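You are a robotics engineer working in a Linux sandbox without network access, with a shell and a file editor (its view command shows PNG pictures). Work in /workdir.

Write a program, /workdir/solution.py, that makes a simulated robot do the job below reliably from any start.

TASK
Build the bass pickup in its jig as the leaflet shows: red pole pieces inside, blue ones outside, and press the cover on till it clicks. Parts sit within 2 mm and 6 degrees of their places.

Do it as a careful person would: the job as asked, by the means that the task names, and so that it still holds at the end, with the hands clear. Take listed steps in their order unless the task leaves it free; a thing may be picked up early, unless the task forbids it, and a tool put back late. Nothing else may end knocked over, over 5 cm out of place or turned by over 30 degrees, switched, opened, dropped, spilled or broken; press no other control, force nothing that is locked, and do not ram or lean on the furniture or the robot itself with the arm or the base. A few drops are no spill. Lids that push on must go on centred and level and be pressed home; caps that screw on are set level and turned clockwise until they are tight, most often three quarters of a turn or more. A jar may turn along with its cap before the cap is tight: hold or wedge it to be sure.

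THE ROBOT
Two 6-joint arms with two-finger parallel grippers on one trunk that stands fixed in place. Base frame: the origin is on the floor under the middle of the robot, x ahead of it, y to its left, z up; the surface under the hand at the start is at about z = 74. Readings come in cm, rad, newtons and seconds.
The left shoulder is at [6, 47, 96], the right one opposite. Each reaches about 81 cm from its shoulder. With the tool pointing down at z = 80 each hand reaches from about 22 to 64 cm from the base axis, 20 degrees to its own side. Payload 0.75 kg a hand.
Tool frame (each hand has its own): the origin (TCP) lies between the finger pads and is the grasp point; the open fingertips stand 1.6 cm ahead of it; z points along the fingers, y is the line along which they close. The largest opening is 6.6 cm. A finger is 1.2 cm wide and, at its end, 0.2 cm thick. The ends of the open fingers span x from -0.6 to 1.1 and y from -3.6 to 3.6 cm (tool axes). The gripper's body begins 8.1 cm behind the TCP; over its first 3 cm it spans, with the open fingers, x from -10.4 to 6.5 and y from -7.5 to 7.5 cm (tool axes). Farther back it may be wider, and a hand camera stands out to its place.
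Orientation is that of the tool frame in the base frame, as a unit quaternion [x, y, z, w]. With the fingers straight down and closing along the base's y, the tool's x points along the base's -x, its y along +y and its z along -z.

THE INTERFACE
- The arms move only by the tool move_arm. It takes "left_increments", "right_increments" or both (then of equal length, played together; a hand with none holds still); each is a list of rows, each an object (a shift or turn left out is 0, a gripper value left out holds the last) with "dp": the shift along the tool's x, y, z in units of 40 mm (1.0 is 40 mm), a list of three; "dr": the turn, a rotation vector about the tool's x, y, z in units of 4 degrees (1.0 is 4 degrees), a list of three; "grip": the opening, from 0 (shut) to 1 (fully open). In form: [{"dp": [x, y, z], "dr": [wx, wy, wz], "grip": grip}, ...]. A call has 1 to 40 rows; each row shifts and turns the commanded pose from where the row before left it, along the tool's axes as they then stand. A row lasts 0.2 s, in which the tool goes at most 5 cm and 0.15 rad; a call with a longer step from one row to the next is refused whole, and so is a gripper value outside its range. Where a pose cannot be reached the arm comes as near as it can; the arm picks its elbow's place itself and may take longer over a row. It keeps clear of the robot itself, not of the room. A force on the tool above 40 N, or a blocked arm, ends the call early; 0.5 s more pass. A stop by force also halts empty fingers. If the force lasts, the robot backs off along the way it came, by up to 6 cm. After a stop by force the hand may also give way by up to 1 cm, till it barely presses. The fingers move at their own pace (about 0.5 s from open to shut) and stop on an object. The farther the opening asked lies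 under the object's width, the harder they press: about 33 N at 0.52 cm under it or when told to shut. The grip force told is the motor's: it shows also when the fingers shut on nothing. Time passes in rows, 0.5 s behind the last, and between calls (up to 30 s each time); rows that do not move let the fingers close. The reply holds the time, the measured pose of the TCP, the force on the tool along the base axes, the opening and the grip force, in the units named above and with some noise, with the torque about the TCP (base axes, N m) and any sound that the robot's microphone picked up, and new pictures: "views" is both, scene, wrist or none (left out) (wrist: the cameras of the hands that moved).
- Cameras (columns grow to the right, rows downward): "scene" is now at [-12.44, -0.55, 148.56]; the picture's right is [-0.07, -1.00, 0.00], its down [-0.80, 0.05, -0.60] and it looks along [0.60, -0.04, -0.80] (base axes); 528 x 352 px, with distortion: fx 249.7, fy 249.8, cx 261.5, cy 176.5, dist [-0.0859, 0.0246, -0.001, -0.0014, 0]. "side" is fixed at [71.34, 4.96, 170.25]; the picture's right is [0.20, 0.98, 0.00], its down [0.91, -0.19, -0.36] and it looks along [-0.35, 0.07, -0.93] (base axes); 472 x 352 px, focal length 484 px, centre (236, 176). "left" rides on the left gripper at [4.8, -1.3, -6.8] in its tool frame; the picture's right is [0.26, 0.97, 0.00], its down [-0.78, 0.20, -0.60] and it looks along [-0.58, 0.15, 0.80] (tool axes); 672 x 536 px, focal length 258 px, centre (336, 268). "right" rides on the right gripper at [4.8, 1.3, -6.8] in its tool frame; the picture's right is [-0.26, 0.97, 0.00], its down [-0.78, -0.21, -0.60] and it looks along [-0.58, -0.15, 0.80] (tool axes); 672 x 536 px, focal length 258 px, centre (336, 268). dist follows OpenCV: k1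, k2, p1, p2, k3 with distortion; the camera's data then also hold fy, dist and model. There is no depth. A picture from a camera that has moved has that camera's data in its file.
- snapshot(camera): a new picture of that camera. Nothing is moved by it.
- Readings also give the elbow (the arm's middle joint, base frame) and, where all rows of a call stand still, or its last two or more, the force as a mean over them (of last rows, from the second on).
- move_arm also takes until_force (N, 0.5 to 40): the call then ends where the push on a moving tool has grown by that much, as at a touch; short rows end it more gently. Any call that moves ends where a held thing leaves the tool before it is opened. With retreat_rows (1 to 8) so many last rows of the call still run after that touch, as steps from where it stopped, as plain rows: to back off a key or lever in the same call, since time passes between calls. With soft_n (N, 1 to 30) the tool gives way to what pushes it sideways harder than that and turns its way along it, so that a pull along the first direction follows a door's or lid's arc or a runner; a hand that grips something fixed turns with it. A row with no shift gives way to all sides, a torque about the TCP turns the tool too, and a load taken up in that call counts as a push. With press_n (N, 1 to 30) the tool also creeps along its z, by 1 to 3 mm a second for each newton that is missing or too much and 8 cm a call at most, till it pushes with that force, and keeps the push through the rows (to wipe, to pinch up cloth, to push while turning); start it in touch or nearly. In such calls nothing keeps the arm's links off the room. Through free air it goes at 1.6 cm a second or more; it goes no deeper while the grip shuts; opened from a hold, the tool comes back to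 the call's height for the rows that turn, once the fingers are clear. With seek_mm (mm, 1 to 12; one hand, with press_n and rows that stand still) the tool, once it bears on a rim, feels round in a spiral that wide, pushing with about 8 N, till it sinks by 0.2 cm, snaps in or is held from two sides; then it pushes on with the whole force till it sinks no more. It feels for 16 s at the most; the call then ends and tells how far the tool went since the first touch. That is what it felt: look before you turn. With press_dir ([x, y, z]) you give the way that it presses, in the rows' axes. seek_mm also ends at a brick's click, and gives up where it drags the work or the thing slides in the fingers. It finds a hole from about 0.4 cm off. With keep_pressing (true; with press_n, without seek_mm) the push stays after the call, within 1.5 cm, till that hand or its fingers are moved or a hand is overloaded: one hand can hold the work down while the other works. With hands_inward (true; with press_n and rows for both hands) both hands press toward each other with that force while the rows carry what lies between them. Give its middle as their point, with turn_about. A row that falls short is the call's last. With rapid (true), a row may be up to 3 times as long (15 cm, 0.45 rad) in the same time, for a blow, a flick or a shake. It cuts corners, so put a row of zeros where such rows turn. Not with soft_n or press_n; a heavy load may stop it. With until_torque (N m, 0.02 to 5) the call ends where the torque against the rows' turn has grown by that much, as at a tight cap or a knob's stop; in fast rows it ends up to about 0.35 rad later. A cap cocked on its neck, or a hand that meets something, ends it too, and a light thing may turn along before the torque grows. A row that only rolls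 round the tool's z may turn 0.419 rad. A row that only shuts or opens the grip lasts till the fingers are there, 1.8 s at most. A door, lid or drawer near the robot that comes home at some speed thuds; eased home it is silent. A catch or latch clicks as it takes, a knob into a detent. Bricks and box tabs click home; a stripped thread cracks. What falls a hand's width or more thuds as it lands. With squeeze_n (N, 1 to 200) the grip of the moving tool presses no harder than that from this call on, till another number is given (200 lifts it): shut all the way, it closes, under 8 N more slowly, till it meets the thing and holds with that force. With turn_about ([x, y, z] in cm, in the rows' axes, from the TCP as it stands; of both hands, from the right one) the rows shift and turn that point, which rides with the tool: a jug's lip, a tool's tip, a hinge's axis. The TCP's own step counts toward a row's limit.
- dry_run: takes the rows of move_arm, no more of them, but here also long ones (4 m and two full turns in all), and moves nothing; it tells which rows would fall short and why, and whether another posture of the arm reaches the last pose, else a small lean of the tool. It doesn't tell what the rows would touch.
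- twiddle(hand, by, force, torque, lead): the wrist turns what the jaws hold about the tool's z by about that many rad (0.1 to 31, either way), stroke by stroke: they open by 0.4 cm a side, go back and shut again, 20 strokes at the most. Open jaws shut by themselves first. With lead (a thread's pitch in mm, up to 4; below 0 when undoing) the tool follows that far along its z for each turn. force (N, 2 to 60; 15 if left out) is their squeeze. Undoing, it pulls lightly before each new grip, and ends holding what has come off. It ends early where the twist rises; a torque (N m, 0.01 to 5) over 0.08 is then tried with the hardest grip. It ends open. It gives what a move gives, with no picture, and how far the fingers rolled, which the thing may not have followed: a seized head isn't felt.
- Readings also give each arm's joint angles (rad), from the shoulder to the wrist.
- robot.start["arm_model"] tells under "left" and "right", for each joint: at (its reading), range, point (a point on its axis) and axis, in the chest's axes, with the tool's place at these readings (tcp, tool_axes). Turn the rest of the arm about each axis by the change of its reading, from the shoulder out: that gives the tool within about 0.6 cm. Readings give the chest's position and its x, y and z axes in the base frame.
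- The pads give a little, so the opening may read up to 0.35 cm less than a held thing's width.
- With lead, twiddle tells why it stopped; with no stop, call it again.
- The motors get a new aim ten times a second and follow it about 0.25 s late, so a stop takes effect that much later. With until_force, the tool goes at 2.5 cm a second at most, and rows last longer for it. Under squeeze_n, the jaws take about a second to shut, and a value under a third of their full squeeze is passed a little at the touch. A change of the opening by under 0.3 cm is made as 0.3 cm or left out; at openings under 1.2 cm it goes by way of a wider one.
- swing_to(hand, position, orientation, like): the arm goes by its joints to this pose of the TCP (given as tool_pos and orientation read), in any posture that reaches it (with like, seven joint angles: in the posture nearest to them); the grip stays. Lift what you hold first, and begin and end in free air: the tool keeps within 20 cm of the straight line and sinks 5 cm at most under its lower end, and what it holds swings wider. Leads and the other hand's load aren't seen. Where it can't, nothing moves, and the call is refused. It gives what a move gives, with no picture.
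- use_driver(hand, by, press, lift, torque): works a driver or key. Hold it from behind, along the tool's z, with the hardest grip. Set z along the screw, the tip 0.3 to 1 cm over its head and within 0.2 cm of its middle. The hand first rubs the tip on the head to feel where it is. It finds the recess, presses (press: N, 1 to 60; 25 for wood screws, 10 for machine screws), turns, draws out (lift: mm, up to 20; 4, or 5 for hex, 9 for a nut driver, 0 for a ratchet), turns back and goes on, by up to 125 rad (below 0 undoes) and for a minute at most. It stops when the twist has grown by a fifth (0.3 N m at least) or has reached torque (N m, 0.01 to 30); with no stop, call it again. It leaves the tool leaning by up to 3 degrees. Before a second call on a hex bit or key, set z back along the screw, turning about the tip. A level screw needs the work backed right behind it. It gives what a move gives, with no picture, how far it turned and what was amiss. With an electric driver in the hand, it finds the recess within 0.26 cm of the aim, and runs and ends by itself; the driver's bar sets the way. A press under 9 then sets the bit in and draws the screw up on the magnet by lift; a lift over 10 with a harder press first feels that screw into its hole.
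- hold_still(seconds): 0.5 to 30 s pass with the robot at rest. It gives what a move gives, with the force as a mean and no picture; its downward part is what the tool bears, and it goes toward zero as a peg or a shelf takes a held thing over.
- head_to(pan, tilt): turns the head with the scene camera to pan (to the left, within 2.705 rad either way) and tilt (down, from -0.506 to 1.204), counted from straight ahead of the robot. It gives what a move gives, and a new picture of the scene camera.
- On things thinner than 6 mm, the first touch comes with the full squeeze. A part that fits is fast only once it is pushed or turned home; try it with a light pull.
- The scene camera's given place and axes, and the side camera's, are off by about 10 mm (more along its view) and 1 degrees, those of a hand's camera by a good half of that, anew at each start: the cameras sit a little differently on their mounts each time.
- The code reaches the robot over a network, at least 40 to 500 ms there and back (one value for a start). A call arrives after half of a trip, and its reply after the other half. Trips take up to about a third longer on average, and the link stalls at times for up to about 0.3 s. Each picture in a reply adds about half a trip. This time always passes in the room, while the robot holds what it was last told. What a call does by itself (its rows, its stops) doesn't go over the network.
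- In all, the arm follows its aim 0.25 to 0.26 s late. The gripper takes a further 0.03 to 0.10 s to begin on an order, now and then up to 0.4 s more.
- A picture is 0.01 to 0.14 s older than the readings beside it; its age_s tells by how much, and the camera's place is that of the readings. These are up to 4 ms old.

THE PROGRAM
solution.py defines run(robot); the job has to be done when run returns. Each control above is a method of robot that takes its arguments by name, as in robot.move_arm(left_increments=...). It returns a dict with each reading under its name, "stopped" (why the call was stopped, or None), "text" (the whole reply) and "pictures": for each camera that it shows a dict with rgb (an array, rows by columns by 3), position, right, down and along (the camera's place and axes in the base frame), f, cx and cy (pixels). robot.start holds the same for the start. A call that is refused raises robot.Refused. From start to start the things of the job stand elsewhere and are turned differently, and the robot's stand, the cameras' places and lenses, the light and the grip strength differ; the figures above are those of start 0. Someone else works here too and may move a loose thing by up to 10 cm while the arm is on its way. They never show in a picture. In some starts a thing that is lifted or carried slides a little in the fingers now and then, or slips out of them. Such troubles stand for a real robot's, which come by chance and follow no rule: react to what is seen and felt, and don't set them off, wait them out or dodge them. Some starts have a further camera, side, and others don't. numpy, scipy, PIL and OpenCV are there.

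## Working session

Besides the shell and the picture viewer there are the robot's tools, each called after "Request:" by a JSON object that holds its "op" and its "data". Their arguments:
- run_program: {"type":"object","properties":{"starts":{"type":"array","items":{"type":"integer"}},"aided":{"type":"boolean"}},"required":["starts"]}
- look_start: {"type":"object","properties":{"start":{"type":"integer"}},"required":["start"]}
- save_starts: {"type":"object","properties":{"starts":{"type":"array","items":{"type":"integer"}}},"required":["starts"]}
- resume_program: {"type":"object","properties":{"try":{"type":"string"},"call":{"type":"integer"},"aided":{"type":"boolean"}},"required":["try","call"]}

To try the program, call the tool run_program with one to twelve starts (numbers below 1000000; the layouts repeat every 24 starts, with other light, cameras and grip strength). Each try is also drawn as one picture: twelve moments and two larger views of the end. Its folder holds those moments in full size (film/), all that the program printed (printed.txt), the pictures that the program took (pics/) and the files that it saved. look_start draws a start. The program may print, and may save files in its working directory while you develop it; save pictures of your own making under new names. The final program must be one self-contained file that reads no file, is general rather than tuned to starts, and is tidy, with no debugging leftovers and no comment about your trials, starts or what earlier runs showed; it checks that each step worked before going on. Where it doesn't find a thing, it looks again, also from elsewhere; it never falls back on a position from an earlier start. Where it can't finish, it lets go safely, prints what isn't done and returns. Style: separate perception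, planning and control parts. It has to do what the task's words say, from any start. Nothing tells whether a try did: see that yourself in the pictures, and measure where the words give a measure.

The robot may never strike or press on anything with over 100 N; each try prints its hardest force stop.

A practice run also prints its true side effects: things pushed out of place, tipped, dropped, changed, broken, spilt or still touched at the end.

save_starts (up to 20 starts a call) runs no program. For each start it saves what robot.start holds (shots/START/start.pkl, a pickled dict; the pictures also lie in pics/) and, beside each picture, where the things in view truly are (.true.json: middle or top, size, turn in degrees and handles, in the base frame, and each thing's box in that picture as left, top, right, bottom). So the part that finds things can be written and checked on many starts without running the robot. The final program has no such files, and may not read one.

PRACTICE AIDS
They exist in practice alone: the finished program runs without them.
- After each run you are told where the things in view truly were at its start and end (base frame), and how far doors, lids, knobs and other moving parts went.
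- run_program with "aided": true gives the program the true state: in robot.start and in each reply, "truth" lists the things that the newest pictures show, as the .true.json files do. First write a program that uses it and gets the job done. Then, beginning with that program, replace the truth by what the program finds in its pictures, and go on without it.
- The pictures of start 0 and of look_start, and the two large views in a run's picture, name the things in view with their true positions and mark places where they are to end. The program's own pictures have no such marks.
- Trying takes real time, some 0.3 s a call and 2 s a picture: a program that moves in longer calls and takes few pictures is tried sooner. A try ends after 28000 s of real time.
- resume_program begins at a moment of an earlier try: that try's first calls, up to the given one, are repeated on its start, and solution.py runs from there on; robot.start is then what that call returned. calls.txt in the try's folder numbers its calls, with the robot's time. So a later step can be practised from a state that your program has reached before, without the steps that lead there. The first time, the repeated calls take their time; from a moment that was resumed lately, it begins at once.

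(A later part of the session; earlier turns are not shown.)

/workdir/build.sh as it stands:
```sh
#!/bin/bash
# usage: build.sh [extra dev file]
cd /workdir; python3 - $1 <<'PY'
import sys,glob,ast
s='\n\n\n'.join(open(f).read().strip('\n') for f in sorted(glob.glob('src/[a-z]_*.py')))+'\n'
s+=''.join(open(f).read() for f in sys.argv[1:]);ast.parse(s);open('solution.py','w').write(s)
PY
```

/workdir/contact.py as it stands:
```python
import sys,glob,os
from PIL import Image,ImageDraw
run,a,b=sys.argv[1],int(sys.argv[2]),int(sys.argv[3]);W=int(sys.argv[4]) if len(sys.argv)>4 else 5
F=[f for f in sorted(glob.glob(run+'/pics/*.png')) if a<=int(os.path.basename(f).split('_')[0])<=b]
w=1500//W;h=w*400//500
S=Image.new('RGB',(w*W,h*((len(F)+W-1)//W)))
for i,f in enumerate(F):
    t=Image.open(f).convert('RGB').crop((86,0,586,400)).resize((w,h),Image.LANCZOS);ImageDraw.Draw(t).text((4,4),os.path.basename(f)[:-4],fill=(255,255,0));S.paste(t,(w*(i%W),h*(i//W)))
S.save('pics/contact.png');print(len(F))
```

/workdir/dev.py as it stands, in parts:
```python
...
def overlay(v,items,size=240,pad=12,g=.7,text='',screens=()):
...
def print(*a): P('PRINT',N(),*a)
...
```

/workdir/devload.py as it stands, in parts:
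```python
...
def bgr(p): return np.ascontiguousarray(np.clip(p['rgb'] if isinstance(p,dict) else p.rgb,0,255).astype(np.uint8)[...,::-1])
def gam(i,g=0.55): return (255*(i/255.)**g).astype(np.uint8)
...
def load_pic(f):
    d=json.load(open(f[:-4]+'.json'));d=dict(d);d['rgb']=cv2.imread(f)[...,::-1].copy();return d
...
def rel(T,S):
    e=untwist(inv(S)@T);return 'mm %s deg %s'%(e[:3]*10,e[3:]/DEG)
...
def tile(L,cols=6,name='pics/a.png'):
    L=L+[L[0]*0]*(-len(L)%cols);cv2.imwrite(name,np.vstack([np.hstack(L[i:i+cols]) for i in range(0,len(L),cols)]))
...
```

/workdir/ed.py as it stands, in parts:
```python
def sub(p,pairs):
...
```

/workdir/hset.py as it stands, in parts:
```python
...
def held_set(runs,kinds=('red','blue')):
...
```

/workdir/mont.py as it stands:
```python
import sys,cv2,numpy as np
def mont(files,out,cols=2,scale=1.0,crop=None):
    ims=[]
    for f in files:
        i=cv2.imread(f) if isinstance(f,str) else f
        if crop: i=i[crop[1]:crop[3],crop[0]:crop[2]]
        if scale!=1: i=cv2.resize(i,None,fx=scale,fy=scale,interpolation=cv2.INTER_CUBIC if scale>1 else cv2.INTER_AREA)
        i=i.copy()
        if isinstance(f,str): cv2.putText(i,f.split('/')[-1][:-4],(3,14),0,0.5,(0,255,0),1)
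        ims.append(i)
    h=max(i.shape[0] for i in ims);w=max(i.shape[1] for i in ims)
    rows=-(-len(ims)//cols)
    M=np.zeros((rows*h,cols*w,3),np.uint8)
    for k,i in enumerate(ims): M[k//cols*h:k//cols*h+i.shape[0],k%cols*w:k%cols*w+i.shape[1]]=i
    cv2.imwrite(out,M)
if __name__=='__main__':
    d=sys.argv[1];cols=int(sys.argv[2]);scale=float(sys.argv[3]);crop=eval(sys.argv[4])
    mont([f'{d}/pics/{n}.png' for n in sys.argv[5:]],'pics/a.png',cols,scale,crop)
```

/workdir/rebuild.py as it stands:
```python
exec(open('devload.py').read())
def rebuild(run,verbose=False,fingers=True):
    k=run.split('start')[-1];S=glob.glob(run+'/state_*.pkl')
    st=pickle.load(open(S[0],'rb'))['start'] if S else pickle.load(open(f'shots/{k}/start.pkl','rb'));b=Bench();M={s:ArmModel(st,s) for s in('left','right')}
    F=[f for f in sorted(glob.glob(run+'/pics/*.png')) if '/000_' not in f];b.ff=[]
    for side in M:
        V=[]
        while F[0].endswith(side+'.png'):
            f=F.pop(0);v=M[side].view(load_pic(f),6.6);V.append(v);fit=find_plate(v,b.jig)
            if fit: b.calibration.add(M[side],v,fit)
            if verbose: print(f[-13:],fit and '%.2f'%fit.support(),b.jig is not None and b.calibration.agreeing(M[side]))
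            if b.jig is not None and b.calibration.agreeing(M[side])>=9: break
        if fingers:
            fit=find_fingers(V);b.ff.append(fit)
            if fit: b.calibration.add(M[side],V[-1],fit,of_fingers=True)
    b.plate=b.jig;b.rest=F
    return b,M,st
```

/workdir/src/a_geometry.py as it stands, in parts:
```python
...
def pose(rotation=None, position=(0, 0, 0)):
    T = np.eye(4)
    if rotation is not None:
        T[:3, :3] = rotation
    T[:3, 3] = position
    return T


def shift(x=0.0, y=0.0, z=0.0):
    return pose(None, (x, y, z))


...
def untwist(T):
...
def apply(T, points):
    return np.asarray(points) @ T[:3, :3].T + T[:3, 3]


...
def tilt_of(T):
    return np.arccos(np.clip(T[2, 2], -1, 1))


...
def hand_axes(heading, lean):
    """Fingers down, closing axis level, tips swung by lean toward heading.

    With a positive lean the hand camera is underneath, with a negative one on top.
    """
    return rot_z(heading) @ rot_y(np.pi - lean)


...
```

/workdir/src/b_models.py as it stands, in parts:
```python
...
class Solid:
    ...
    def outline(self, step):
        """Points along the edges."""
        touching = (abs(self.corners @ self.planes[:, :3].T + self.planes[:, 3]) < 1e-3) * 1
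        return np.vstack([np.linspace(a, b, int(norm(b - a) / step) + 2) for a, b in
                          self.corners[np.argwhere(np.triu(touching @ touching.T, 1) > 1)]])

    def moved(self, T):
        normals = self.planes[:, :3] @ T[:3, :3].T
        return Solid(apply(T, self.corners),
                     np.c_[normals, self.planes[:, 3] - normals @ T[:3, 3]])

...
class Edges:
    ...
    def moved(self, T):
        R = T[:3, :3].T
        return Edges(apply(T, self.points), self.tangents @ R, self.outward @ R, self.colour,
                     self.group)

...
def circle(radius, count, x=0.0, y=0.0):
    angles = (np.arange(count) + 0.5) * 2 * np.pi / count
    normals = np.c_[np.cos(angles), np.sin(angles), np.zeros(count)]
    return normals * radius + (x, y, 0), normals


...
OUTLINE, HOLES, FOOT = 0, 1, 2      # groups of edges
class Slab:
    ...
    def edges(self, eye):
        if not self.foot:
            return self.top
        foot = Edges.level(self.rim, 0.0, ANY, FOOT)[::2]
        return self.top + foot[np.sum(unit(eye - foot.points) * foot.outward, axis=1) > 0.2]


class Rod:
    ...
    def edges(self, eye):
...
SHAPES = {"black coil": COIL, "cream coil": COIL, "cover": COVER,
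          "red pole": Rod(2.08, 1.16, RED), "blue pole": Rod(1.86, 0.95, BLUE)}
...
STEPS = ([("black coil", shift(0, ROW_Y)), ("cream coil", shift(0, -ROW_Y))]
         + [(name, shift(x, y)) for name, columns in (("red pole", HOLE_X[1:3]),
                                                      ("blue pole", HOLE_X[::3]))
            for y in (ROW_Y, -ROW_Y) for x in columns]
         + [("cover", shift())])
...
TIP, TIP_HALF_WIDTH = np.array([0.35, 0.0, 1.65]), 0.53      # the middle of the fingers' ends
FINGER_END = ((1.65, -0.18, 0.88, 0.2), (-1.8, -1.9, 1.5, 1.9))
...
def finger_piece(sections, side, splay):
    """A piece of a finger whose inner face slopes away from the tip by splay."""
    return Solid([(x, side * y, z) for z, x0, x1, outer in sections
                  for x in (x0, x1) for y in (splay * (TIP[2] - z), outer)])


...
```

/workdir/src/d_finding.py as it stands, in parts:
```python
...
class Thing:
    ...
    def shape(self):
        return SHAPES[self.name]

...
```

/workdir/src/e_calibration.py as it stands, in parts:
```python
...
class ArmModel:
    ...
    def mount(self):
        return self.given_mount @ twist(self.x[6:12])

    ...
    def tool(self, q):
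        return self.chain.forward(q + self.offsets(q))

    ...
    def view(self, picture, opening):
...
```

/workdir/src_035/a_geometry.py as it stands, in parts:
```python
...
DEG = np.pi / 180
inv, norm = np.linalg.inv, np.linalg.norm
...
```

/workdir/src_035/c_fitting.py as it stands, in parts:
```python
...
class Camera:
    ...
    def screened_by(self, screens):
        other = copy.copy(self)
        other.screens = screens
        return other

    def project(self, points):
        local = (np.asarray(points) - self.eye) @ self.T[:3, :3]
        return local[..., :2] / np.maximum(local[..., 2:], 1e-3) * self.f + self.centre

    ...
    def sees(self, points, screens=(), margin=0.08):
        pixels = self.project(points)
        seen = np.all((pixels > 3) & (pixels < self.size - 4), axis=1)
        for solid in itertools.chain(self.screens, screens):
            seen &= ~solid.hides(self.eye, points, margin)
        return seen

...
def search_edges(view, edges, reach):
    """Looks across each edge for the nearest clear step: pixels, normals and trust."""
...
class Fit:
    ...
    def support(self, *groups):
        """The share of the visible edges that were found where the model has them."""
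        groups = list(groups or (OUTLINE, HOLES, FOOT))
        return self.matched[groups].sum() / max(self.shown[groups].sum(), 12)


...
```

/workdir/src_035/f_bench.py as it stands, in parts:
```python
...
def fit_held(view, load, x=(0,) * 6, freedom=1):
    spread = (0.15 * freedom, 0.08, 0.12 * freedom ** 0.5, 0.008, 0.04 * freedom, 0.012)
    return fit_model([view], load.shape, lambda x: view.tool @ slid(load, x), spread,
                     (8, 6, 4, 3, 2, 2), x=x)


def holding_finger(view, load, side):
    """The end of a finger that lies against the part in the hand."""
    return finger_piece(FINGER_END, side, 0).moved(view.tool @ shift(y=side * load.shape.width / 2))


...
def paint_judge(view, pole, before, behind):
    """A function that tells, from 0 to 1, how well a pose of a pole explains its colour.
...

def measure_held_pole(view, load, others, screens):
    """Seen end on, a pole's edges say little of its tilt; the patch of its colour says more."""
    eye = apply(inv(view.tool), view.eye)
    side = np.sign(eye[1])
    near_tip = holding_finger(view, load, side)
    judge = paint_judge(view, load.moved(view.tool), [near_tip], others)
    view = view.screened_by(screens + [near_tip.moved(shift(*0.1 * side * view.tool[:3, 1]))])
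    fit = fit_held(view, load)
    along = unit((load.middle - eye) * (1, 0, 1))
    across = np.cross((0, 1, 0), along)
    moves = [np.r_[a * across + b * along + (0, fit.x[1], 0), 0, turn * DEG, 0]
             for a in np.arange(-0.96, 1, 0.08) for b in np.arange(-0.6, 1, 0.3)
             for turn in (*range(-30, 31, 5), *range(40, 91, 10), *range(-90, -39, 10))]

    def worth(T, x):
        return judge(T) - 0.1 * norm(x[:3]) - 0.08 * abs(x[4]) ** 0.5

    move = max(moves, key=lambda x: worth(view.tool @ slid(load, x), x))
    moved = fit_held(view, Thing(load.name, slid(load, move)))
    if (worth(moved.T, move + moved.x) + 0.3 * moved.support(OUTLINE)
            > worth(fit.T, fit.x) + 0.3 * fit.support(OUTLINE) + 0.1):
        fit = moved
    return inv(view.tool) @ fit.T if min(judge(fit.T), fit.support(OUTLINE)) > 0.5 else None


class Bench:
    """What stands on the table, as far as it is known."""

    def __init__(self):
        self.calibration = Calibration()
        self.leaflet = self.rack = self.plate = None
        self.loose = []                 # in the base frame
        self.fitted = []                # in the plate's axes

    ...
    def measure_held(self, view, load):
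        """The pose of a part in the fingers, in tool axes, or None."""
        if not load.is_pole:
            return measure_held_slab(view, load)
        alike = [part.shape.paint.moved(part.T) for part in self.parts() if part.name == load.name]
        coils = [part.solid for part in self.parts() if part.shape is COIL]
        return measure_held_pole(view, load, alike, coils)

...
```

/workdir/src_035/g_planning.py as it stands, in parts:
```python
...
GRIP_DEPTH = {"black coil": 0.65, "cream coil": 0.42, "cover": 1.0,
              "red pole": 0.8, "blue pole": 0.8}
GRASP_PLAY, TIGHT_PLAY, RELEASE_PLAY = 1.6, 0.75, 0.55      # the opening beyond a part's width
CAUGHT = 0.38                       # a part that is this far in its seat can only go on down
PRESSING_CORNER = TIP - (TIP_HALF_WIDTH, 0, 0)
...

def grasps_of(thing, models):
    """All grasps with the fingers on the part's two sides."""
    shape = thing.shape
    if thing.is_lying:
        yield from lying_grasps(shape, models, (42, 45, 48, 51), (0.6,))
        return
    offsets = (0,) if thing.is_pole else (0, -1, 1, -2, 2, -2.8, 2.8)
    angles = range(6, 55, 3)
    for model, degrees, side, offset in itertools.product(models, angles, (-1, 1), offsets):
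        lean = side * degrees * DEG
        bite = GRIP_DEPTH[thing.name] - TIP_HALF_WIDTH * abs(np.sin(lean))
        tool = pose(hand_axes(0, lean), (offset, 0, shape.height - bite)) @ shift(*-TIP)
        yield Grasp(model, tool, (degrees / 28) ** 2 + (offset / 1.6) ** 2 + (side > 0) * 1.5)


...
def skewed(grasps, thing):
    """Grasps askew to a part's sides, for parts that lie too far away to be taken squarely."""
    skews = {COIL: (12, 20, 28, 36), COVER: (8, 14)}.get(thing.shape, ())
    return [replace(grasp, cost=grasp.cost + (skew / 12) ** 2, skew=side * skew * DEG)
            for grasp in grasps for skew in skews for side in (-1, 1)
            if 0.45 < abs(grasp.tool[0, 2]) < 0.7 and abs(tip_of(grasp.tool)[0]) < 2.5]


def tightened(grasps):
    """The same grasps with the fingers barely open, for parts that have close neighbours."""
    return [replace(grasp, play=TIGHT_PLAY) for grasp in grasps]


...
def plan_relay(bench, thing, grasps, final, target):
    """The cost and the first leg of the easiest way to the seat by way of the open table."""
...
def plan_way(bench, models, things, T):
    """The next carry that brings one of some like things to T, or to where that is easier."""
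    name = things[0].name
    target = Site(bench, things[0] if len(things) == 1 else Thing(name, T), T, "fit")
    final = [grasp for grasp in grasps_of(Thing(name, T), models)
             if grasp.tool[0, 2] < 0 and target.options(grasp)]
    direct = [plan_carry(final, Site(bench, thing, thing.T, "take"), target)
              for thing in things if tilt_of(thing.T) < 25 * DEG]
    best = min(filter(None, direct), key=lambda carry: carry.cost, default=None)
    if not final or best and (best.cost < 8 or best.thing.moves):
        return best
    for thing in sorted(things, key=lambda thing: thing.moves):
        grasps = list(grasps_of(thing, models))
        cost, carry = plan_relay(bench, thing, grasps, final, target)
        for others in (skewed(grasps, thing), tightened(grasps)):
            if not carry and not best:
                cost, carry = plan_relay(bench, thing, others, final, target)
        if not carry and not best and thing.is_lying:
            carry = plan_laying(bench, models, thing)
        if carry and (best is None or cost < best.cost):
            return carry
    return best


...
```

View /workdir/pics/contact.png

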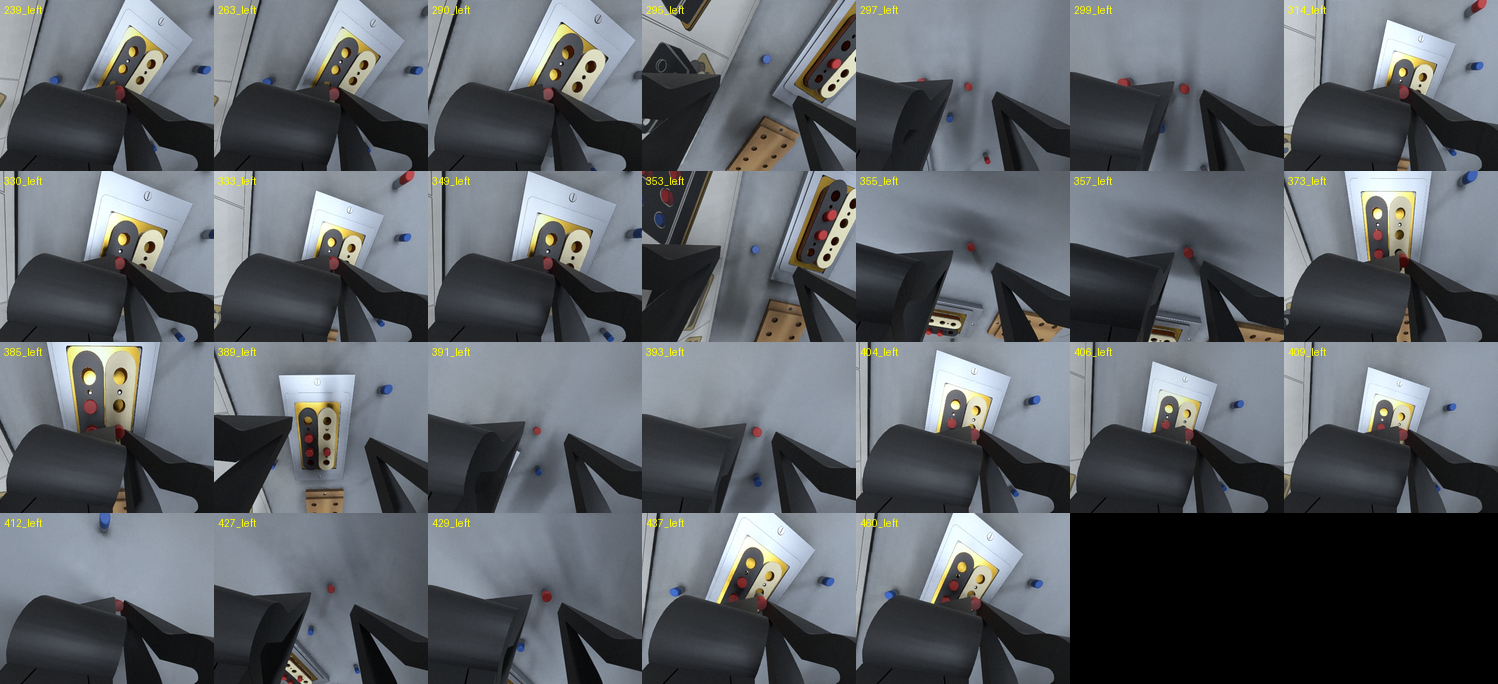

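```bash
cd /workdir && cat > an33.py <<'EOF'
exec(open('rebuild.py').read())
R='runs/035_start216';L=[]
for fingers in (False,True):
    b,M,st=rebuild(R,fingers=fingers);m=M['left'];print(m.x[6:9],m.x[9:12]/DEG,m.mount[:3,3])
    b.fitted=[Thing(*s) for s in STEPS[:2]]
    for g,n in(('229','239'),('299','314'),('357','373'),('393','404'),('393','406'),('429','437')):
        t=m.view(load_pic(f'{R}/pics/{g}_left.png'),2.5).tool;lean=round(np.arcsin(t[2,0])/DEG/3)*3*DEG
        bite=0.8-TIP_HALF_WIDTH*abs(np.sin(lean));rod=SHAPES['red pole']
        load=Thing('red pole',inv(pose(hand_axes(0,lean),(0,0,rod.height-bite))@shift(*-TIP)))
        v=m.view(load_pic(f'{R}/pics/{n}_left.png'),0.92);h=b.measure_held(v,load)
        print(n,'lean %.0f'%(lean/DEG),h is not None and rel(h,load.T))
        side=np.sign(apply(inv(v.tool),v.eye)[1]);nf=holding_finger(v,load,side)
        im=overlay(v,[(rod,v.tool@(load.T if h is None else h))],size=250,pad=22,text=f'{n} {fingers} {h is not None}')
        L.append(im)
tile(L,6)
EOF
python3 an33.py
```

```text
[-0.81  0.85  0.11] [ 0.35 -0.03 -0.19] [ 3.84 -1.93 -7.17]
239 lean 9 False
314 lean 15 False
373 lean 6 mm [ 1.88 -0.57 -0.59] deg [ -0.34 -11.62  -0.03]
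404 lean 18 False
406 lean 18 False
437 lean 6 mm [ 1.35 -0.92  1.43] deg [  0.14 -13.01   0.04]
[-0.80  0.79  0.15] [ 0.29  0.04 -0.41] [ 3.87 -1.92 -7.11]
239 lean 9 False
314 lean 15 False
373 lean 6 mm [ 1.57 -0.58 -0.78] deg [ -0.33 -11.79  -0.03]
404 lean 18 False
406 lean 18 False
437 lean 6 mm [ 1.84 -0.31 -1.26] deg [  0.06 -11.41   0.00]
```

View /workdir/pics/a.png

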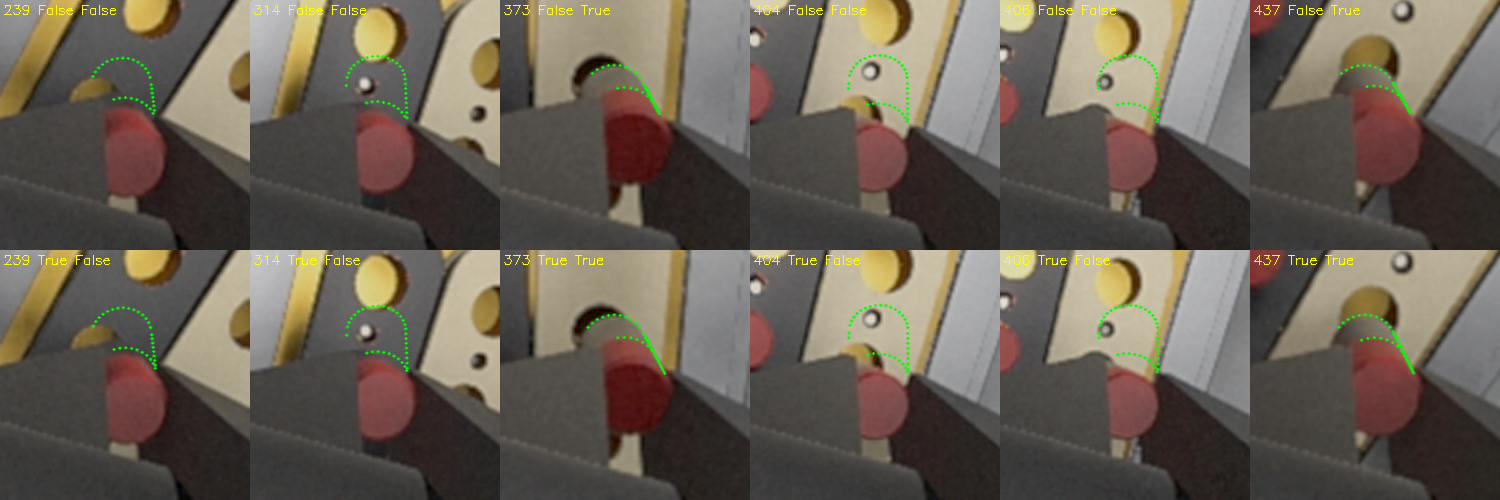

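```bash
cd /workdir && sed -i 's/lean=round(np.arcsin(t\[2,0\])/lean=round(-np.arcsin(t[2,0])/' an33.py && sed -i "s/im=overlay(v,/im=overlay(v.screened_by([nf]),/" an33.py && python3 an33.py
```

```text
[-0.81  0.85  0.11] [ 0.35 -0.03 -0.19] [ 3.84 -1.93 -7.17]
239 lean -9 mm [ 1.38  0.35  0.39] deg [-0.06 -1.04 -0.01]
314 lean -15 mm [ 1.24  0.09  0.28] deg [-0.06 -0.61 -0.02]
373 lean -6 mm [-1.00 -0.68 -0.15] deg [-0.29 -0.69 -0.04]
404 lean -18 False
406 lean -18 False
437 lean -6 mm [-0.79 -0.51 -0.46] deg [-0.04 -0.71 -0.00]
[-0.80  0.79  0.15] [ 0.29  0.04 -0.41] [ 3.87 -1.92 -7.11]
239 lean -9 mm [ 1.01  0.34  0.36] deg [-0.03 -1.21 -0.01]
314 lean -15 mm [ 0.86  0.05  0.24] deg [-0.06 -0.75 -0.02]
373 lean -6 mm [-1.36 -0.71 -0.27] deg [-0.26 -0.80 -0.03]
404 lean -18 False
406 lean -18 False
437 lean -6 mm [-1.11 -0.47 -0.68] deg [ 0.03 -0.81  0.01]
```

View /workdir/pics/a.png

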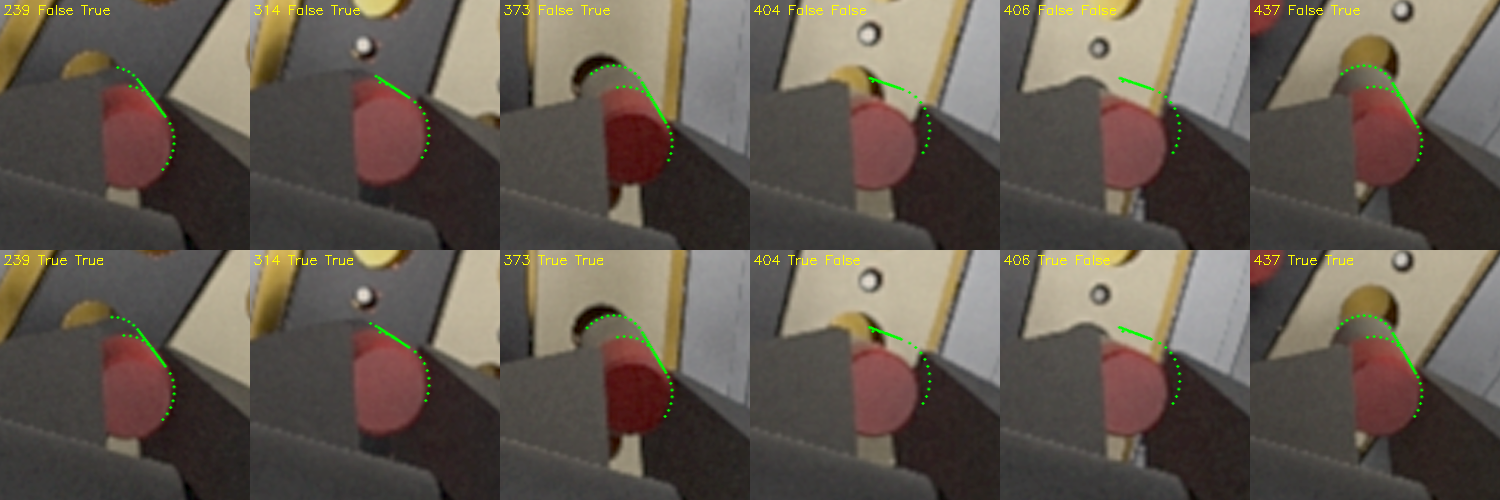

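```bash
cd /workdir && cat > an34.py <<'EOF'
exec(open('rebuild.py').read())
R='runs/035_start216';L=[]
b,M,st=rebuild(R);m=M['left'];b.fitted=[Thing(*s) for s in STEPS[:2]]
for g,n in(('229','239'),('299','314'),('357','373'),('393','404'),('393','406'),('429','437')):
    t=m.view(load_pic(f'{R}/pics/{g}_left.png'),2.5).tool;lean=round(-np.arcsin(t[2,0])/DEG/3)*3*DEG
    bite=0.8-TIP_HALF_WIDTH*abs(np.sin(lean));rod=SHAPES['red pole']
    load=Thing('red pole',inv(pose(hand_axes(0,lean),(0,0,rod.height-bite))@shift(*-TIP)))
    v=m.view(load_pic(f'{R}/pics/{n}_left.png'),0.92)
    side=np.sign(apply(inv(v.tool),v.eye)[1]);nf=holding_finger(v,load,side)
    judge=paint_judge(v,load.moved(v.tool),[nf],[])
    w=v.screened_by([nf.moved(shift(*0.1*side*v.tool[:3,1]))]);fit=fit_held(w,load)
    print(n,fit.x,'sup %.2f judge %.2f'%(fit.support(OUTLINE),judge(fit.T)),fit.shown)
    e=rod.edges(apply(inv(fit.T),v.eye));ok=w.sees(apply(fit.T,e.points));px,nr,tr=search_edges(w,e[ok].moved(fit.T),3)
    c=v.project(apply(fit.T,rod.middle));size=480;k=size/64
    A=np.array([[k,0,size/2-k*c[0]],[0,k,size/2-k*c[1]]]);im=gam(cv2.warpAffine(bgr(v),A,(size,size),flags=cv2.INTER_CUBIC),.6)
    to=lambda u:tuple(((u-c)*k+size/2).astype(int).tolist())
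    for u,o in zip(v.project(apply(fit.T,e.points)),ok): cv2.circle(im,to(u),2,(0,255,0) if o else (255,0,0),-1)
    for u,t in zip(px,tr): cv2.circle(im,to(u),2,(0,int(255*t),255),-1)
    for u in v.project(nf.outline(.05)): cv2.circle(im,to(u),1,(255,255,0),-1)
    cv2.putText(im,n,(3,14),0,.5,(0,255,255));L.append(im)
tile(L,3)
EOF
python3 an34.py
```

```text
239 [-0.06  0.04 -0.05  0.00 -0.02  0.00] sup 0.91 judge 0.68 [ 29.00   0.00  16.00]
314 [-0.05  0.01 -0.04  0.00 -0.01  0.00] sup 0.96 judge 0.59 [ 27.00   0.00  12.00]
373 [ 0.16 -0.06  0.04  0.00 -0.01  0.00] sup 0.95 judge 0.93 [ 28.00   0.00  20.00]
404 [-0.14 -0.08  0.01 -0.00  0.08 -0.00] sup 0.70 judge 0.42 [ 24.00   0.00  13.00]
406 [-0.16 -0.08  0.02  0.00 -0.01 -0.00] sup 0.99 judge 0.43 [ 23.00   0.00   3.00]
437 [ 0.13 -0.05  0.08 -0.00 -0.01 -0.00] sup 0.96 judge 0.87 [ 28.00   0.00  20.00]
```

View /workdir/pics/a.png

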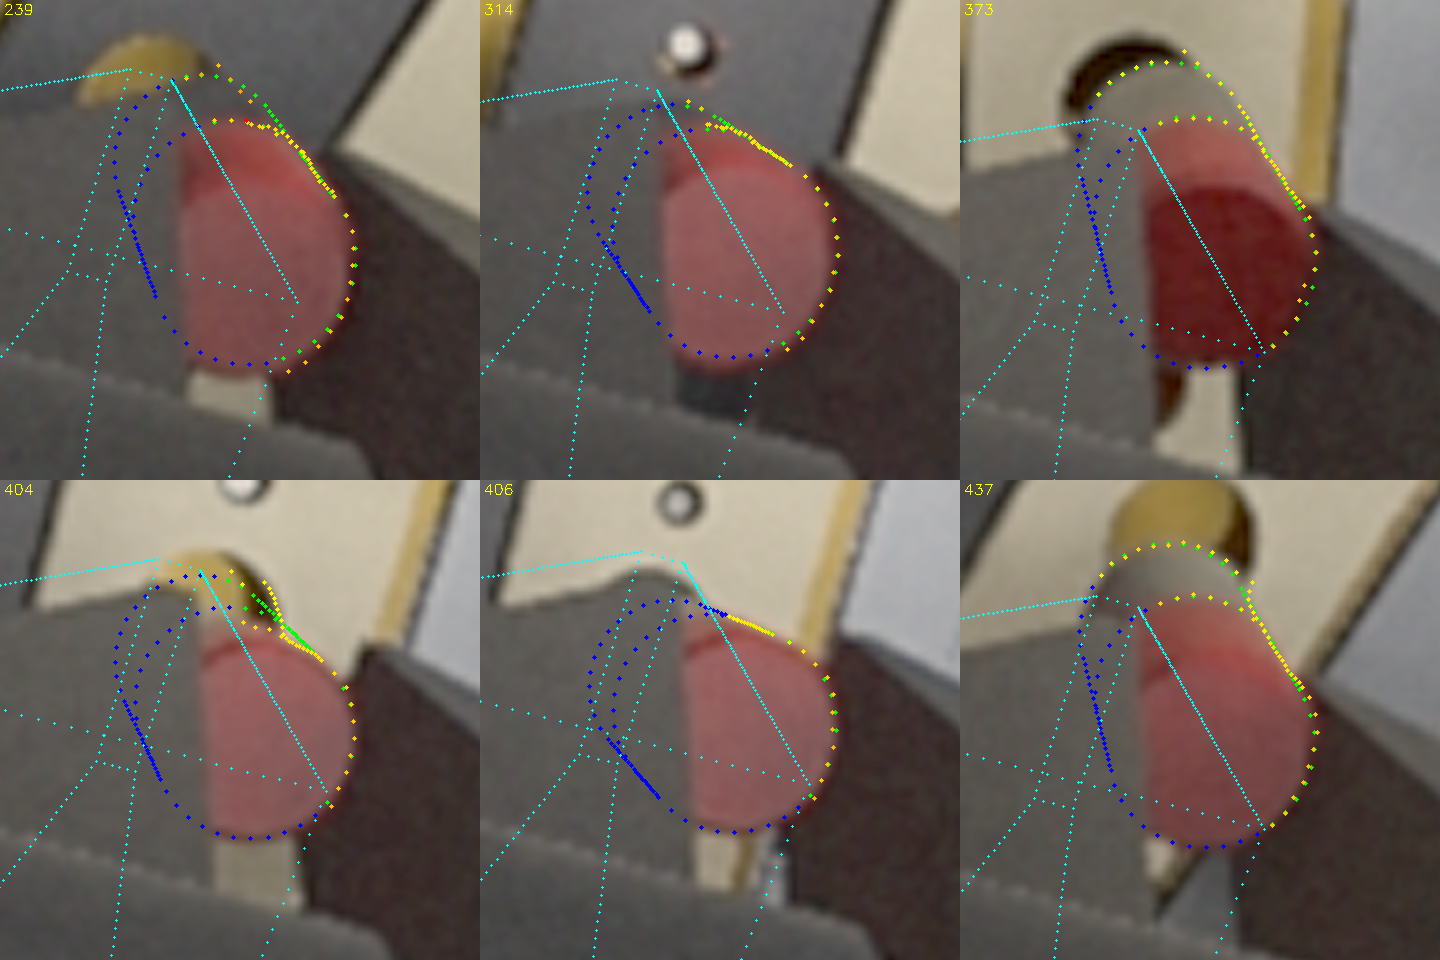

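```bash
cd /workdir && cat hset.py; echo ------; cat hd.py | head -30; echo -----; grep -n "holding_finger" -A3 src_030/f_bench.py src_029/f_bench.py | head -40; ls -la new.pkl old.pkl; sed -n '/measure_fitted/,$p' devlib.py
```

```text
from devload import *
import re
def held_set(runs,kinds=('red','blue')):
    for run in runs:
        L={n:r for n,k,kw,r in pickle.load(open(run+'/log.pkl','rb'))};M={s:model_from(sorted(glob.glob(run+'/state_*.pkl'))[0],s)[0] for s in('left','right')};k=0
        F=pic_files(run)
        for l in open(run+'/dev.txt'):
            w=re.sub(r'[\[\]|]',' ',l).split()
            if w[0]=='PLAN' and w[1]!='none':
                name=w[2]+' '+w[3] if w[2]!='cover' else 'cover';lean=int(re.search(r'lean (-?\d+)',l)[1]);off=float(re.search(r'off (\S+)',l)[1]);side='left' if ' L ' in l else 'right';k=0
            if w[0]=='held' and name.split()[0] in kinds:
                n=int(w[1]);v=M[side].view(load_pic(F[n]),L[n-1][side+'_gripper_width']+PAD_GIVE if side+'_gripper_width' in L[n-1] else 1.15)
                sh=SHAPES[name];bite=GRIP_DEPTH[name]-TIP_HALF_WIDTH*abs(np.sin(lean*DEG))
                H=inv(pose(hand_axes(0,lean*DEG),(off,0,sh.height-bite))@shift(*-TIP))
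                t=max([t for t in L[n].get('truth',[]) if name in t['name'] and 'leaflet' not in t['name']],key=lambda t:t['centre'][2],default=None)
                st=max([f for f in glob.glob(run+'/state_*.pkl') if int(f.split('_')[-1][:-4])<n],key=lambda f:int(f.split('_')[-1][:-4]));b=bench_from(st)[0]
                yield dict(bench=b,run=run[5:8]+'_'+run.split('start')[1],n=n,k=k,v=v,load=Thing(name,H),lean=lean,tilt=t and t['tilt'],fit=w[2:],truth=t);k+=1
if __name__=='__main__':
    I=[]
    for d in held_set(['runs/025_start%d'%s for s in(6,2,7,17,10,0)]):
        if d['k']==0 or d['tilt'] and d['tilt']>10:
            I.append(crop(d['v'],apply(d['v'].tool@d['load'].T,(0,0,1.6)),1.5,150,.6,'%s:%d %d t%s'%(d['run'][4:],d['n'],d['lean'],d['tilt'])))
    tile(I,12)
------
import pickle,sys,re,numpy as np
for run in sys.argv[1:]:
    L={n:r for n,k,kw,r in pickle.load(open(run+'/log.pkl','rb'))};o=[]
    for l in open(run+'/dev.txt'):
        w=re.sub(r'[\[\]|]',' ',l).split()
        if w[0]=='PLAN' and w[1]!='none': name=w[2]
        if w[0]=='held':
            tr=[t for t in L[int(w[1])].get('truth',[]) if name in t['name'] and ('coil' in t['name'] or 'pole' in t['name'] or 'cover' in t['name']) and 'leaflet' not in t['name']]
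            t=max(tr,key=lambda t:t['centre'][2],default=None)
            if t and (t['tilt']>4 or w[2]=='None' or abs(float(w[6]))>4 or abs(float(w[2]))>3 or abs(float(w[4]))>3): o.append('%s %s fit %s true tilt %s z %.1f'%(w[1],name,' '.join(w[2:5]+w[6:7]),t['tilt'],t['centre'][2]))
    print(run,*o,sep='\n   ')
-----
-rw-r--r-- 1 agent agent 112856 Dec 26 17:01 new.pkl
-rw-r--r-- 1 agent agent 112856 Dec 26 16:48 old.pkl
@hook(Bench,'measure_fitted')
def _(f,b,v,part):
    T=f(b,v,part);P('  fitted',N(),part.name,rel(T,b.plate@part.T));SHEET.append(overlay(v,[(part.shape,b.plate@part.T if T is None else T)],text='%d fitted'%N(),pad=25));return T
@hook(Arm,'lower')
def _(f,a,held,goal,*k,**kw):
    r=unit((goal[:3,3]-a.chain.shoulder)*(1,1,0));A=np.array([r,np.cross(UP,r),UP]);o=[];n=N();send=a.send;rows=[]
    def pos(): return '%.1f,%.1f,%.1f'%tuple(A@(a.tool@held-goal)[:3,3]*10)
    def s(rows,**kw): send(rows,**kw);o.append(('p' if not any(rows[0]['dr']) else 'n')+pos())
    o.append(pos());a.send=s
    try: return f(a,held,goal,*k,**kw)
    finally: del a.send;P('  lower',n,'%.2f'%k[0],len(o),' '.join(o[1:] if len(k)>1 else o[-1:]))
@hook(Arm,'grip')
def _(f,a,o): f(a,o);o==0 and min(abs(a.opening-w) for w in(.8,2.08,4.87))>.06 and P('  grip',N(),a.opening)
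def finish():
    sheet();pickle.dump(CUR['B'].arms[0].robot.log,open('log.pkl','wb'))
```

```bash
cd /workdir && cat > an35.py <<'EOF'
import devload
from hset import *
out=[];G=devload.__dict__
runs=sorted(glob.glob('runs/029_*')+glob.glob('runs/03[01]_*'))[int(sys.argv[1])::2]
for d in held_set(runs):
    rec={k:d[k] for k in('run','n','k','lean','tilt')};rec['name']=d['load'].name;rec['H']=d['load'].T;rec['tool']=d['v'].tool;rec['eye']=apply(inv(d['v'].tool),d['v'].eye)
    for sp in (0,0.09):
        G['holding_finger']=lambda view,load,side:finger_piece(FINGER_END,side,sp).moved(view.tool@shift(y=side*load.shape.width/2))
        rec[sp]=d['bench'].measure_held(d['v'],d['load'])
    out.append(rec);pickle.dump(out,open(f'an35_{sys.argv[1]}.pkl','wb'))
EOF
(timeout 570 python3 an35.py 0 > o1.txt 2>&1 & timeout 570 python3 an35.py 1 > o2.txt 2>&1; wait); cat o1.txt o2.txt | tail; cat > an35b.py <<'EOF'
from devload import *
R=pickle.load(open('an35_0.pkl','rb'))+pickle.load(open('an35_1.pkl','rb'));print(len(R),len({r['run'] for r in R}))
for sp in [k for k in R[0] if not isinstance(k,str)]:
    ok=[r for r in R if r[sp] is not None]
    e=np.array([tilt_of(r['tool']@r[sp])/DEG-r['tilt'] for r in ok if r['tilt'] is not None])
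    d=np.array([(b[sp]-a[sp])[:3,3]*10 for a,b in zip(R,R[1:]) if a['k']==0 and b['k']==1 and a[sp] is not None and b[sp] is not None and a['run']==b['run']])
    n=np.array([untwist(inv(r['H'])@r[sp])*[10,10,10,57,57,57] for r in ok if r['k']==0])
    print(sp,'none',[(r['run'],r['n']) for r in R if r[sp] is None])
    print('  tilt err: med abs %.2f, >4: %d, >8: %d'%(np.median(abs(e)),(abs(e)>4).sum(),(abs(e)>8).sum()),'| repeat med',np.median(abs(d),0),'q90',np.quantile(abs(d),.9,axis=0),'| vs nominal med',np.median(n,0)[[0,1,2,4]],'mad',np.median(abs(n-np.median(n,0)),0)[[0,1,2,4]])
EOF
python3 an35b.py
```

```text
471 28
0 none [('029_26', 283)]
  tilt err: med abs 0.62, >4: 29, >8: 7 | repeat med [ 0.37  0.11  0.29] q90 [ 1.08  0.30  0.90] | vs nominal med [ 0.15 -0.09  0.28 -0.28] mad [ 0.71  0.40  0.52  0.58]
0.09 none [('029_26', 266), ('029_26', 283), ('031_95', 165), ('031_95', 439)]
  tilt err: med abs 0.63, >4: 25, >8: 5 | repeat med [ 0.34  0.12  0.44] q90 [ 1.26  0.36  1.22] | vs nominal med [ 0.05 -0.14  0.37 -0.17] mad [ 0.65  0.42  0.75  0.52]
```

```bash
cd /workdir && cat > an36.py <<'EOF'
import devload,inspect
from hset import *
out=[];G=devload.__dict__
src=open('src/f_bench.py').read();a=src.index('def measure_held_pole');b=src.index('class Bench')
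exec(src[a:b].replace("return inv(view.tool) @ fit.T if min(judge(fit.T), fit.support(OUTLINE)) > 0.5 else None","return inv(view.tool) @ fit.T, judge(fit.T), fit.support(OUTLINE)"),G)
runs=sorted(glob.glob('runs/029_*')+glob.glob('runs/03[01]_*'))[int(sys.argv[1])::2]
for d in held_set(runs):
    H,j,s=d['bench'].measure_held(d['v'],d['load'])
    if j<0.65 or s<0.75: print(d['run'],d['n'],d['k'],d['load'].name,'judge %.2f sup %.2f'%(j,s),'tilt %.0f true %s'%(tilt_of(d['v'].tool@H)/DEG,d['tilt']),flush=True)
EOF
(timeout 570 python3 an36.py 0 > o1.txt 2>&1 & timeout 570 python3 an36.py 1 > o2.txt 2>&1; wait); cat o1.txt o2.txt | sort -k7 -n; python3 contact.py runs/035_start215 455 470 5
```

```text
031_75 245 1 red pole judge 0.51 sup 0.79 tilt 1 true 1
029_8 291 3 red pole judge 0.57 sup 0.86 tilt 2 true 1
029_8 271 1 red pole judge 0.58 sup 0.85 tilt 1 true 1
031_94 347 1 red pole judge 0.59 sup 0.93 tilt 1 true 1
031_82 298 1 red pole judge 0.60 sup 0.83 tilt 3 true 0
031_94 328 0 red pole judge 0.60 sup 0.85 tilt 1 true 1
029_18 349 0 red pole judge 0.61 sup 0.95 tilt 1 true 1
029_30 284 1 red pole judge 0.62 sup 0.78 tilt 1 true 1
030_64 479 0 blue pole judge 0.62 sup 0.97 tilt 0 true 0
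031_61 281 0 red pole judge 0.62 sup 0.98 tilt 0 true 2
031_72 391 0 red pole judge 0.62 sup 0.58 tilt 5 true 3
030_55 214 1 red pole judge 0.63 sup 0.92 tilt 1 true 1
031_75 236 0 red pole judge 0.63 sup 0.76 tilt 1 true 0
031_95 190 1 red pole judge 0.63 sup 0.68 tilt 3 true 4
030_60 308 0 red pole judge 0.64 sup 0.91 tilt 1 true 3
031_94 253 1 red pole judge 0.64 sup 0.93 tilt 2 true 1
029_26 266 0 red pole judge 0.65 sup 0.66 tilt 1 true 1
029_39 276 1 red pole judge 0.65 sup 0.95 tilt 2 true 1
030_60 318 1 red pole judge 0.65 sup 0.97 tilt 4 true 3
031_61 300 1 red pole judge 0.65 sup 0.96 tilt 1 true 2
031_72 393 1 red pole judge 0.65 sup 0.87 tilt 2 true 2
030_67 171 1 red pole judge 0.66 sup 0.75 tilt 1 true 1
030_67 151 0 red pole judge 0.68 sup 0.74 tilt 2 true 2
030_62 213 2 red pole judge 0.72 sup 0.75 tilt 2 true 2
030_59 185 1 red pole judge 0.73 sup 0.67 tilt 1 true 2
031_72 317 1 red pole judge 0.73 sup 0.70 tilt 1 true 15
030_52 263 0 red pole judge 0.74 sup 0.68 tilt 2 true 2
031_82 572 0 blue pole judge 0.74 sup 0.71 tilt 0 true 1
031_72 371 1 red pole judge 0.77 sup 0.55 tilt 5 true 15
030_59 207 0 red pole judge 0.79 sup 0.74 tilt 1 true 1
031_72 283 2 red pole judge 0.80 sup 0.58 tilt 7 true 6
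029_44 353 1 red pole judge 0.81 sup 0.69 tilt 3 true 5
029_9 149 0 red pole judge 0.82 sup 0.75 tilt 1 true 0
030_64 252 2 red pole judge 0.82 sup 0.72 tilt 6 true 5
029_18 327 1 red pole judge 0.83 sup 0.73 tilt 1 true 5
030_59 291 0 red pole judge 0.83 sup 0.61 tilt 1 true 1
029_5 180 1 red pole judge 0.84 sup 0.70 tilt 1 true 1
031_72 244 0 red pole judge 0.84 sup 0.71 tilt 1 true 1
031_92 490 1 blue pole judge 0.85 sup 0.74 tilt 2 true 1
030_59 258 1 red pole judge 0.86 sup 0.74 tilt 1 true 0
029_26 283 1 red pole judge 0.87 sup 0.41 tilt 1 true 1
030_59 174 0 red pole judge 0.87 sup 0.73 tilt 0 true 0
030_64 231 1 red pole judge 0.87 sup 0.55 tilt 3 true 8
030_67 249 1 red pole judge 0.87 sup 0.75 tilt 1 true 0
031_61 402 1 blue pole judge 0.87 sup 0.73 tilt 6 true 11
029_18 445 1 blue pole judge 0.88 sup 0.71 tilt 1 true 1
029_30 516 1 blue pole judge 0.88 sup 0.73 tilt 0 true 6
030_59 373 0 blue pole judge 0.88 sup 0.70 tilt 0 true 1
031_92 281 0 red pole judge 0.88 sup 0.68 tilt 1 true 1
030_62 353 1 blue pole judge 0.89 sup 0.69 tilt 2 true 2
030_62 410 0 blue pole judge 0.89 sup 0.70 tilt 1 true 1
030_49 551 0 blue pole judge 0.90 sup 0.73 tilt 2 true 0
031_87 591 0 blue pole judge 0.90 sup 0.66 tilt 2 true 0
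029_5 424 0 blue pole judge 0.91 sup 0.69 tilt 1 true 0
030_62 455 0 blue pole judge 0.91 sup 0.64 tilt 1 true 0
031_89 312 0 blue pole judge 0.91 sup 0.71 tilt 2 true 1
031_92 467 0 blue pole judge 0.91 sup 0.74 tilt 1 true 1
029_39 332 1 red pole judge 0.92 sup 0.69 tilt 0 true 1
029_8 490 2 blue pole judge 0.92 sup 0.74 tilt 1 true 2
030_62 333 0 blue pole judge 0.92 sup 0.74 tilt 1 true 0
029_44 456 0 blue pole judge 0.93 sup 0.74 tilt 1 true 0
030_59 242 0 red pole judge 0.93 sup 0.74 tilt 1 true 1
030_62 377 0 blue pole judge 0.93 sup 0.63 tilt 0 true 0
030_59 337 0 blue pole judge 0.94 sup 0.71 tilt 1 true 1
031_75 359 0 blue pole judge 0.94 sup 0.70 tilt 2 true 2
5
```

View /workdir/pics/contact.png

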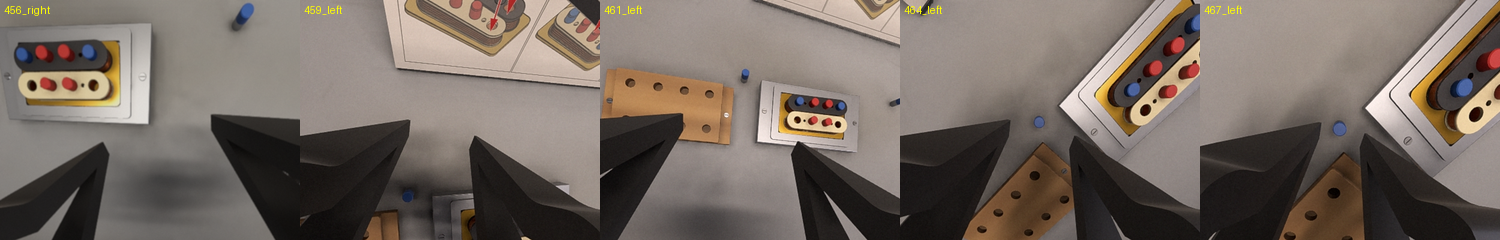

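```bash
cd /workdir && python3 - <<'EOF'
from ed import sub
sub('f_bench.py',[('''if min(judge(fit.T), fit.support(OUTLINE)) > 0.5 else None''','''if judge(fit.T) * fit.support(OUTLINE) > 0.33 else None''')])
sub('g_planning.py',[('''              "red pole": 0.8, "blue pole": 0.8}
''','''              "red pole": 0.8, "blue pole": 0.8}
RELAY_DEPTH = 0.65                  # at the least, where a part is left with no neighbour
'''),('''def grasps_of(thing, models):
''','''def grasps_of(thing, models, least_depth=0.0):
'''),('''        bite = GRIP_DEPTH[thing.name] - TIP_HALF_WIDTH * abs(np.sin(lean))
''','''        bite = max(GRIP_DEPTH[thing.name], least_depth) - TIP_HALF_WIDTH * abs(np.sin(lean))
'''),('''        grasps = list(grasps_of(thing, models))
        cost, carry = plan_relay(bench, thing, grasps, final, target)
        for others in (skewed(grasps, thing), tightened(grasps)):
''','''        grasps = list(grasps_of(thing, models, RELAY_DEPTH))
        cost, carry = plan_relay(bench, thing, grasps, final, target)
        for others in (skewed(grasps, thing), tightened(grasps_of(thing, models))):
''')])
EOF
grep -n "def render\|finger\|FINGER" mock.py | head; ./bd.sh && TO=500 ./mall.sh "" 2 15; grep -E "^cal|PLAN.*cream" mocks/2/dev.txt mocks/15/dev.txt | cut -c1-220
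```

```text
108:        fingers=lambda:[poly(f.corners,(45,45,45)) for f in cam.screens];held=a['held'] and a['held'][0]
110:            if t is held and t.is_pole: fingers()
117:        if not(held and held.is_pole): fingers()
2 seated 11 click True t 894 cpu 40 hits []
15 seated 11 click True t 934 cpu 37 hits []
mocks/2/dev.txt:cal left 9 [ 0.00 -0.05 -0.13 -4.89  2.71  1.27] [51.91  9.92 75.70] -90.1 [2 1 1 1 1 0 1 1 1]
mocks/2/dev.txt:cal right 9 [-0.34  0.14 -0.25  1.69  0.29  0.41] [51.98 10.02 75.70] -90.1 [1 1 1 0 1 1 1 1 1]
mocks/2/dev.txt:PLAN 137 cream coil [ 49.83 -14.42] [38.00  6.00] R  lean -21 off 0.0 cost 1.1 span 47.0 55.2 (1.6s)
mocks/2/dev.txt:PLAN 178 cream coil [38.07  6.08] seat L  lean -6 off 0.0 cost 3.0 span 54.0 56.6 (0.5s)
mocks/15/dev.txt:cal left 9 [-0.00 -0.04 -0.06 -1.03  0.83  0.54] [57.61  5.78 75.70] -88.9 [2 1 1 1 1 1 1 0 0]
mocks/15/dev.txt:cal right 9 [ 1.03  0.34 -0.16 -3.03 -2.30  0.27] [56.96  5.03 75.70] -89.9 [1 1 1 1 1 1 1 1 1]
mocks/15/dev.txt:PLAN 173 cream coil [45.58 -8.48] [40.00 -9.00] R  lean -6 off 0.0 cost 0.0 span 55.8 53.0 (1.4s)
mocks/15/dev.txt:PLAN 209 cream coil [40.06 -8.90] seat L  lean -36 off 0.0 cost 5.0 span 54.9 57.7 (0.4s)
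```

```bash
cd /workdir && ./build.sh && cp solution.py solution_final_c.py && cp -r src src_037 && awk 'length>100' solution.py | wc -l
```

```text
0
```

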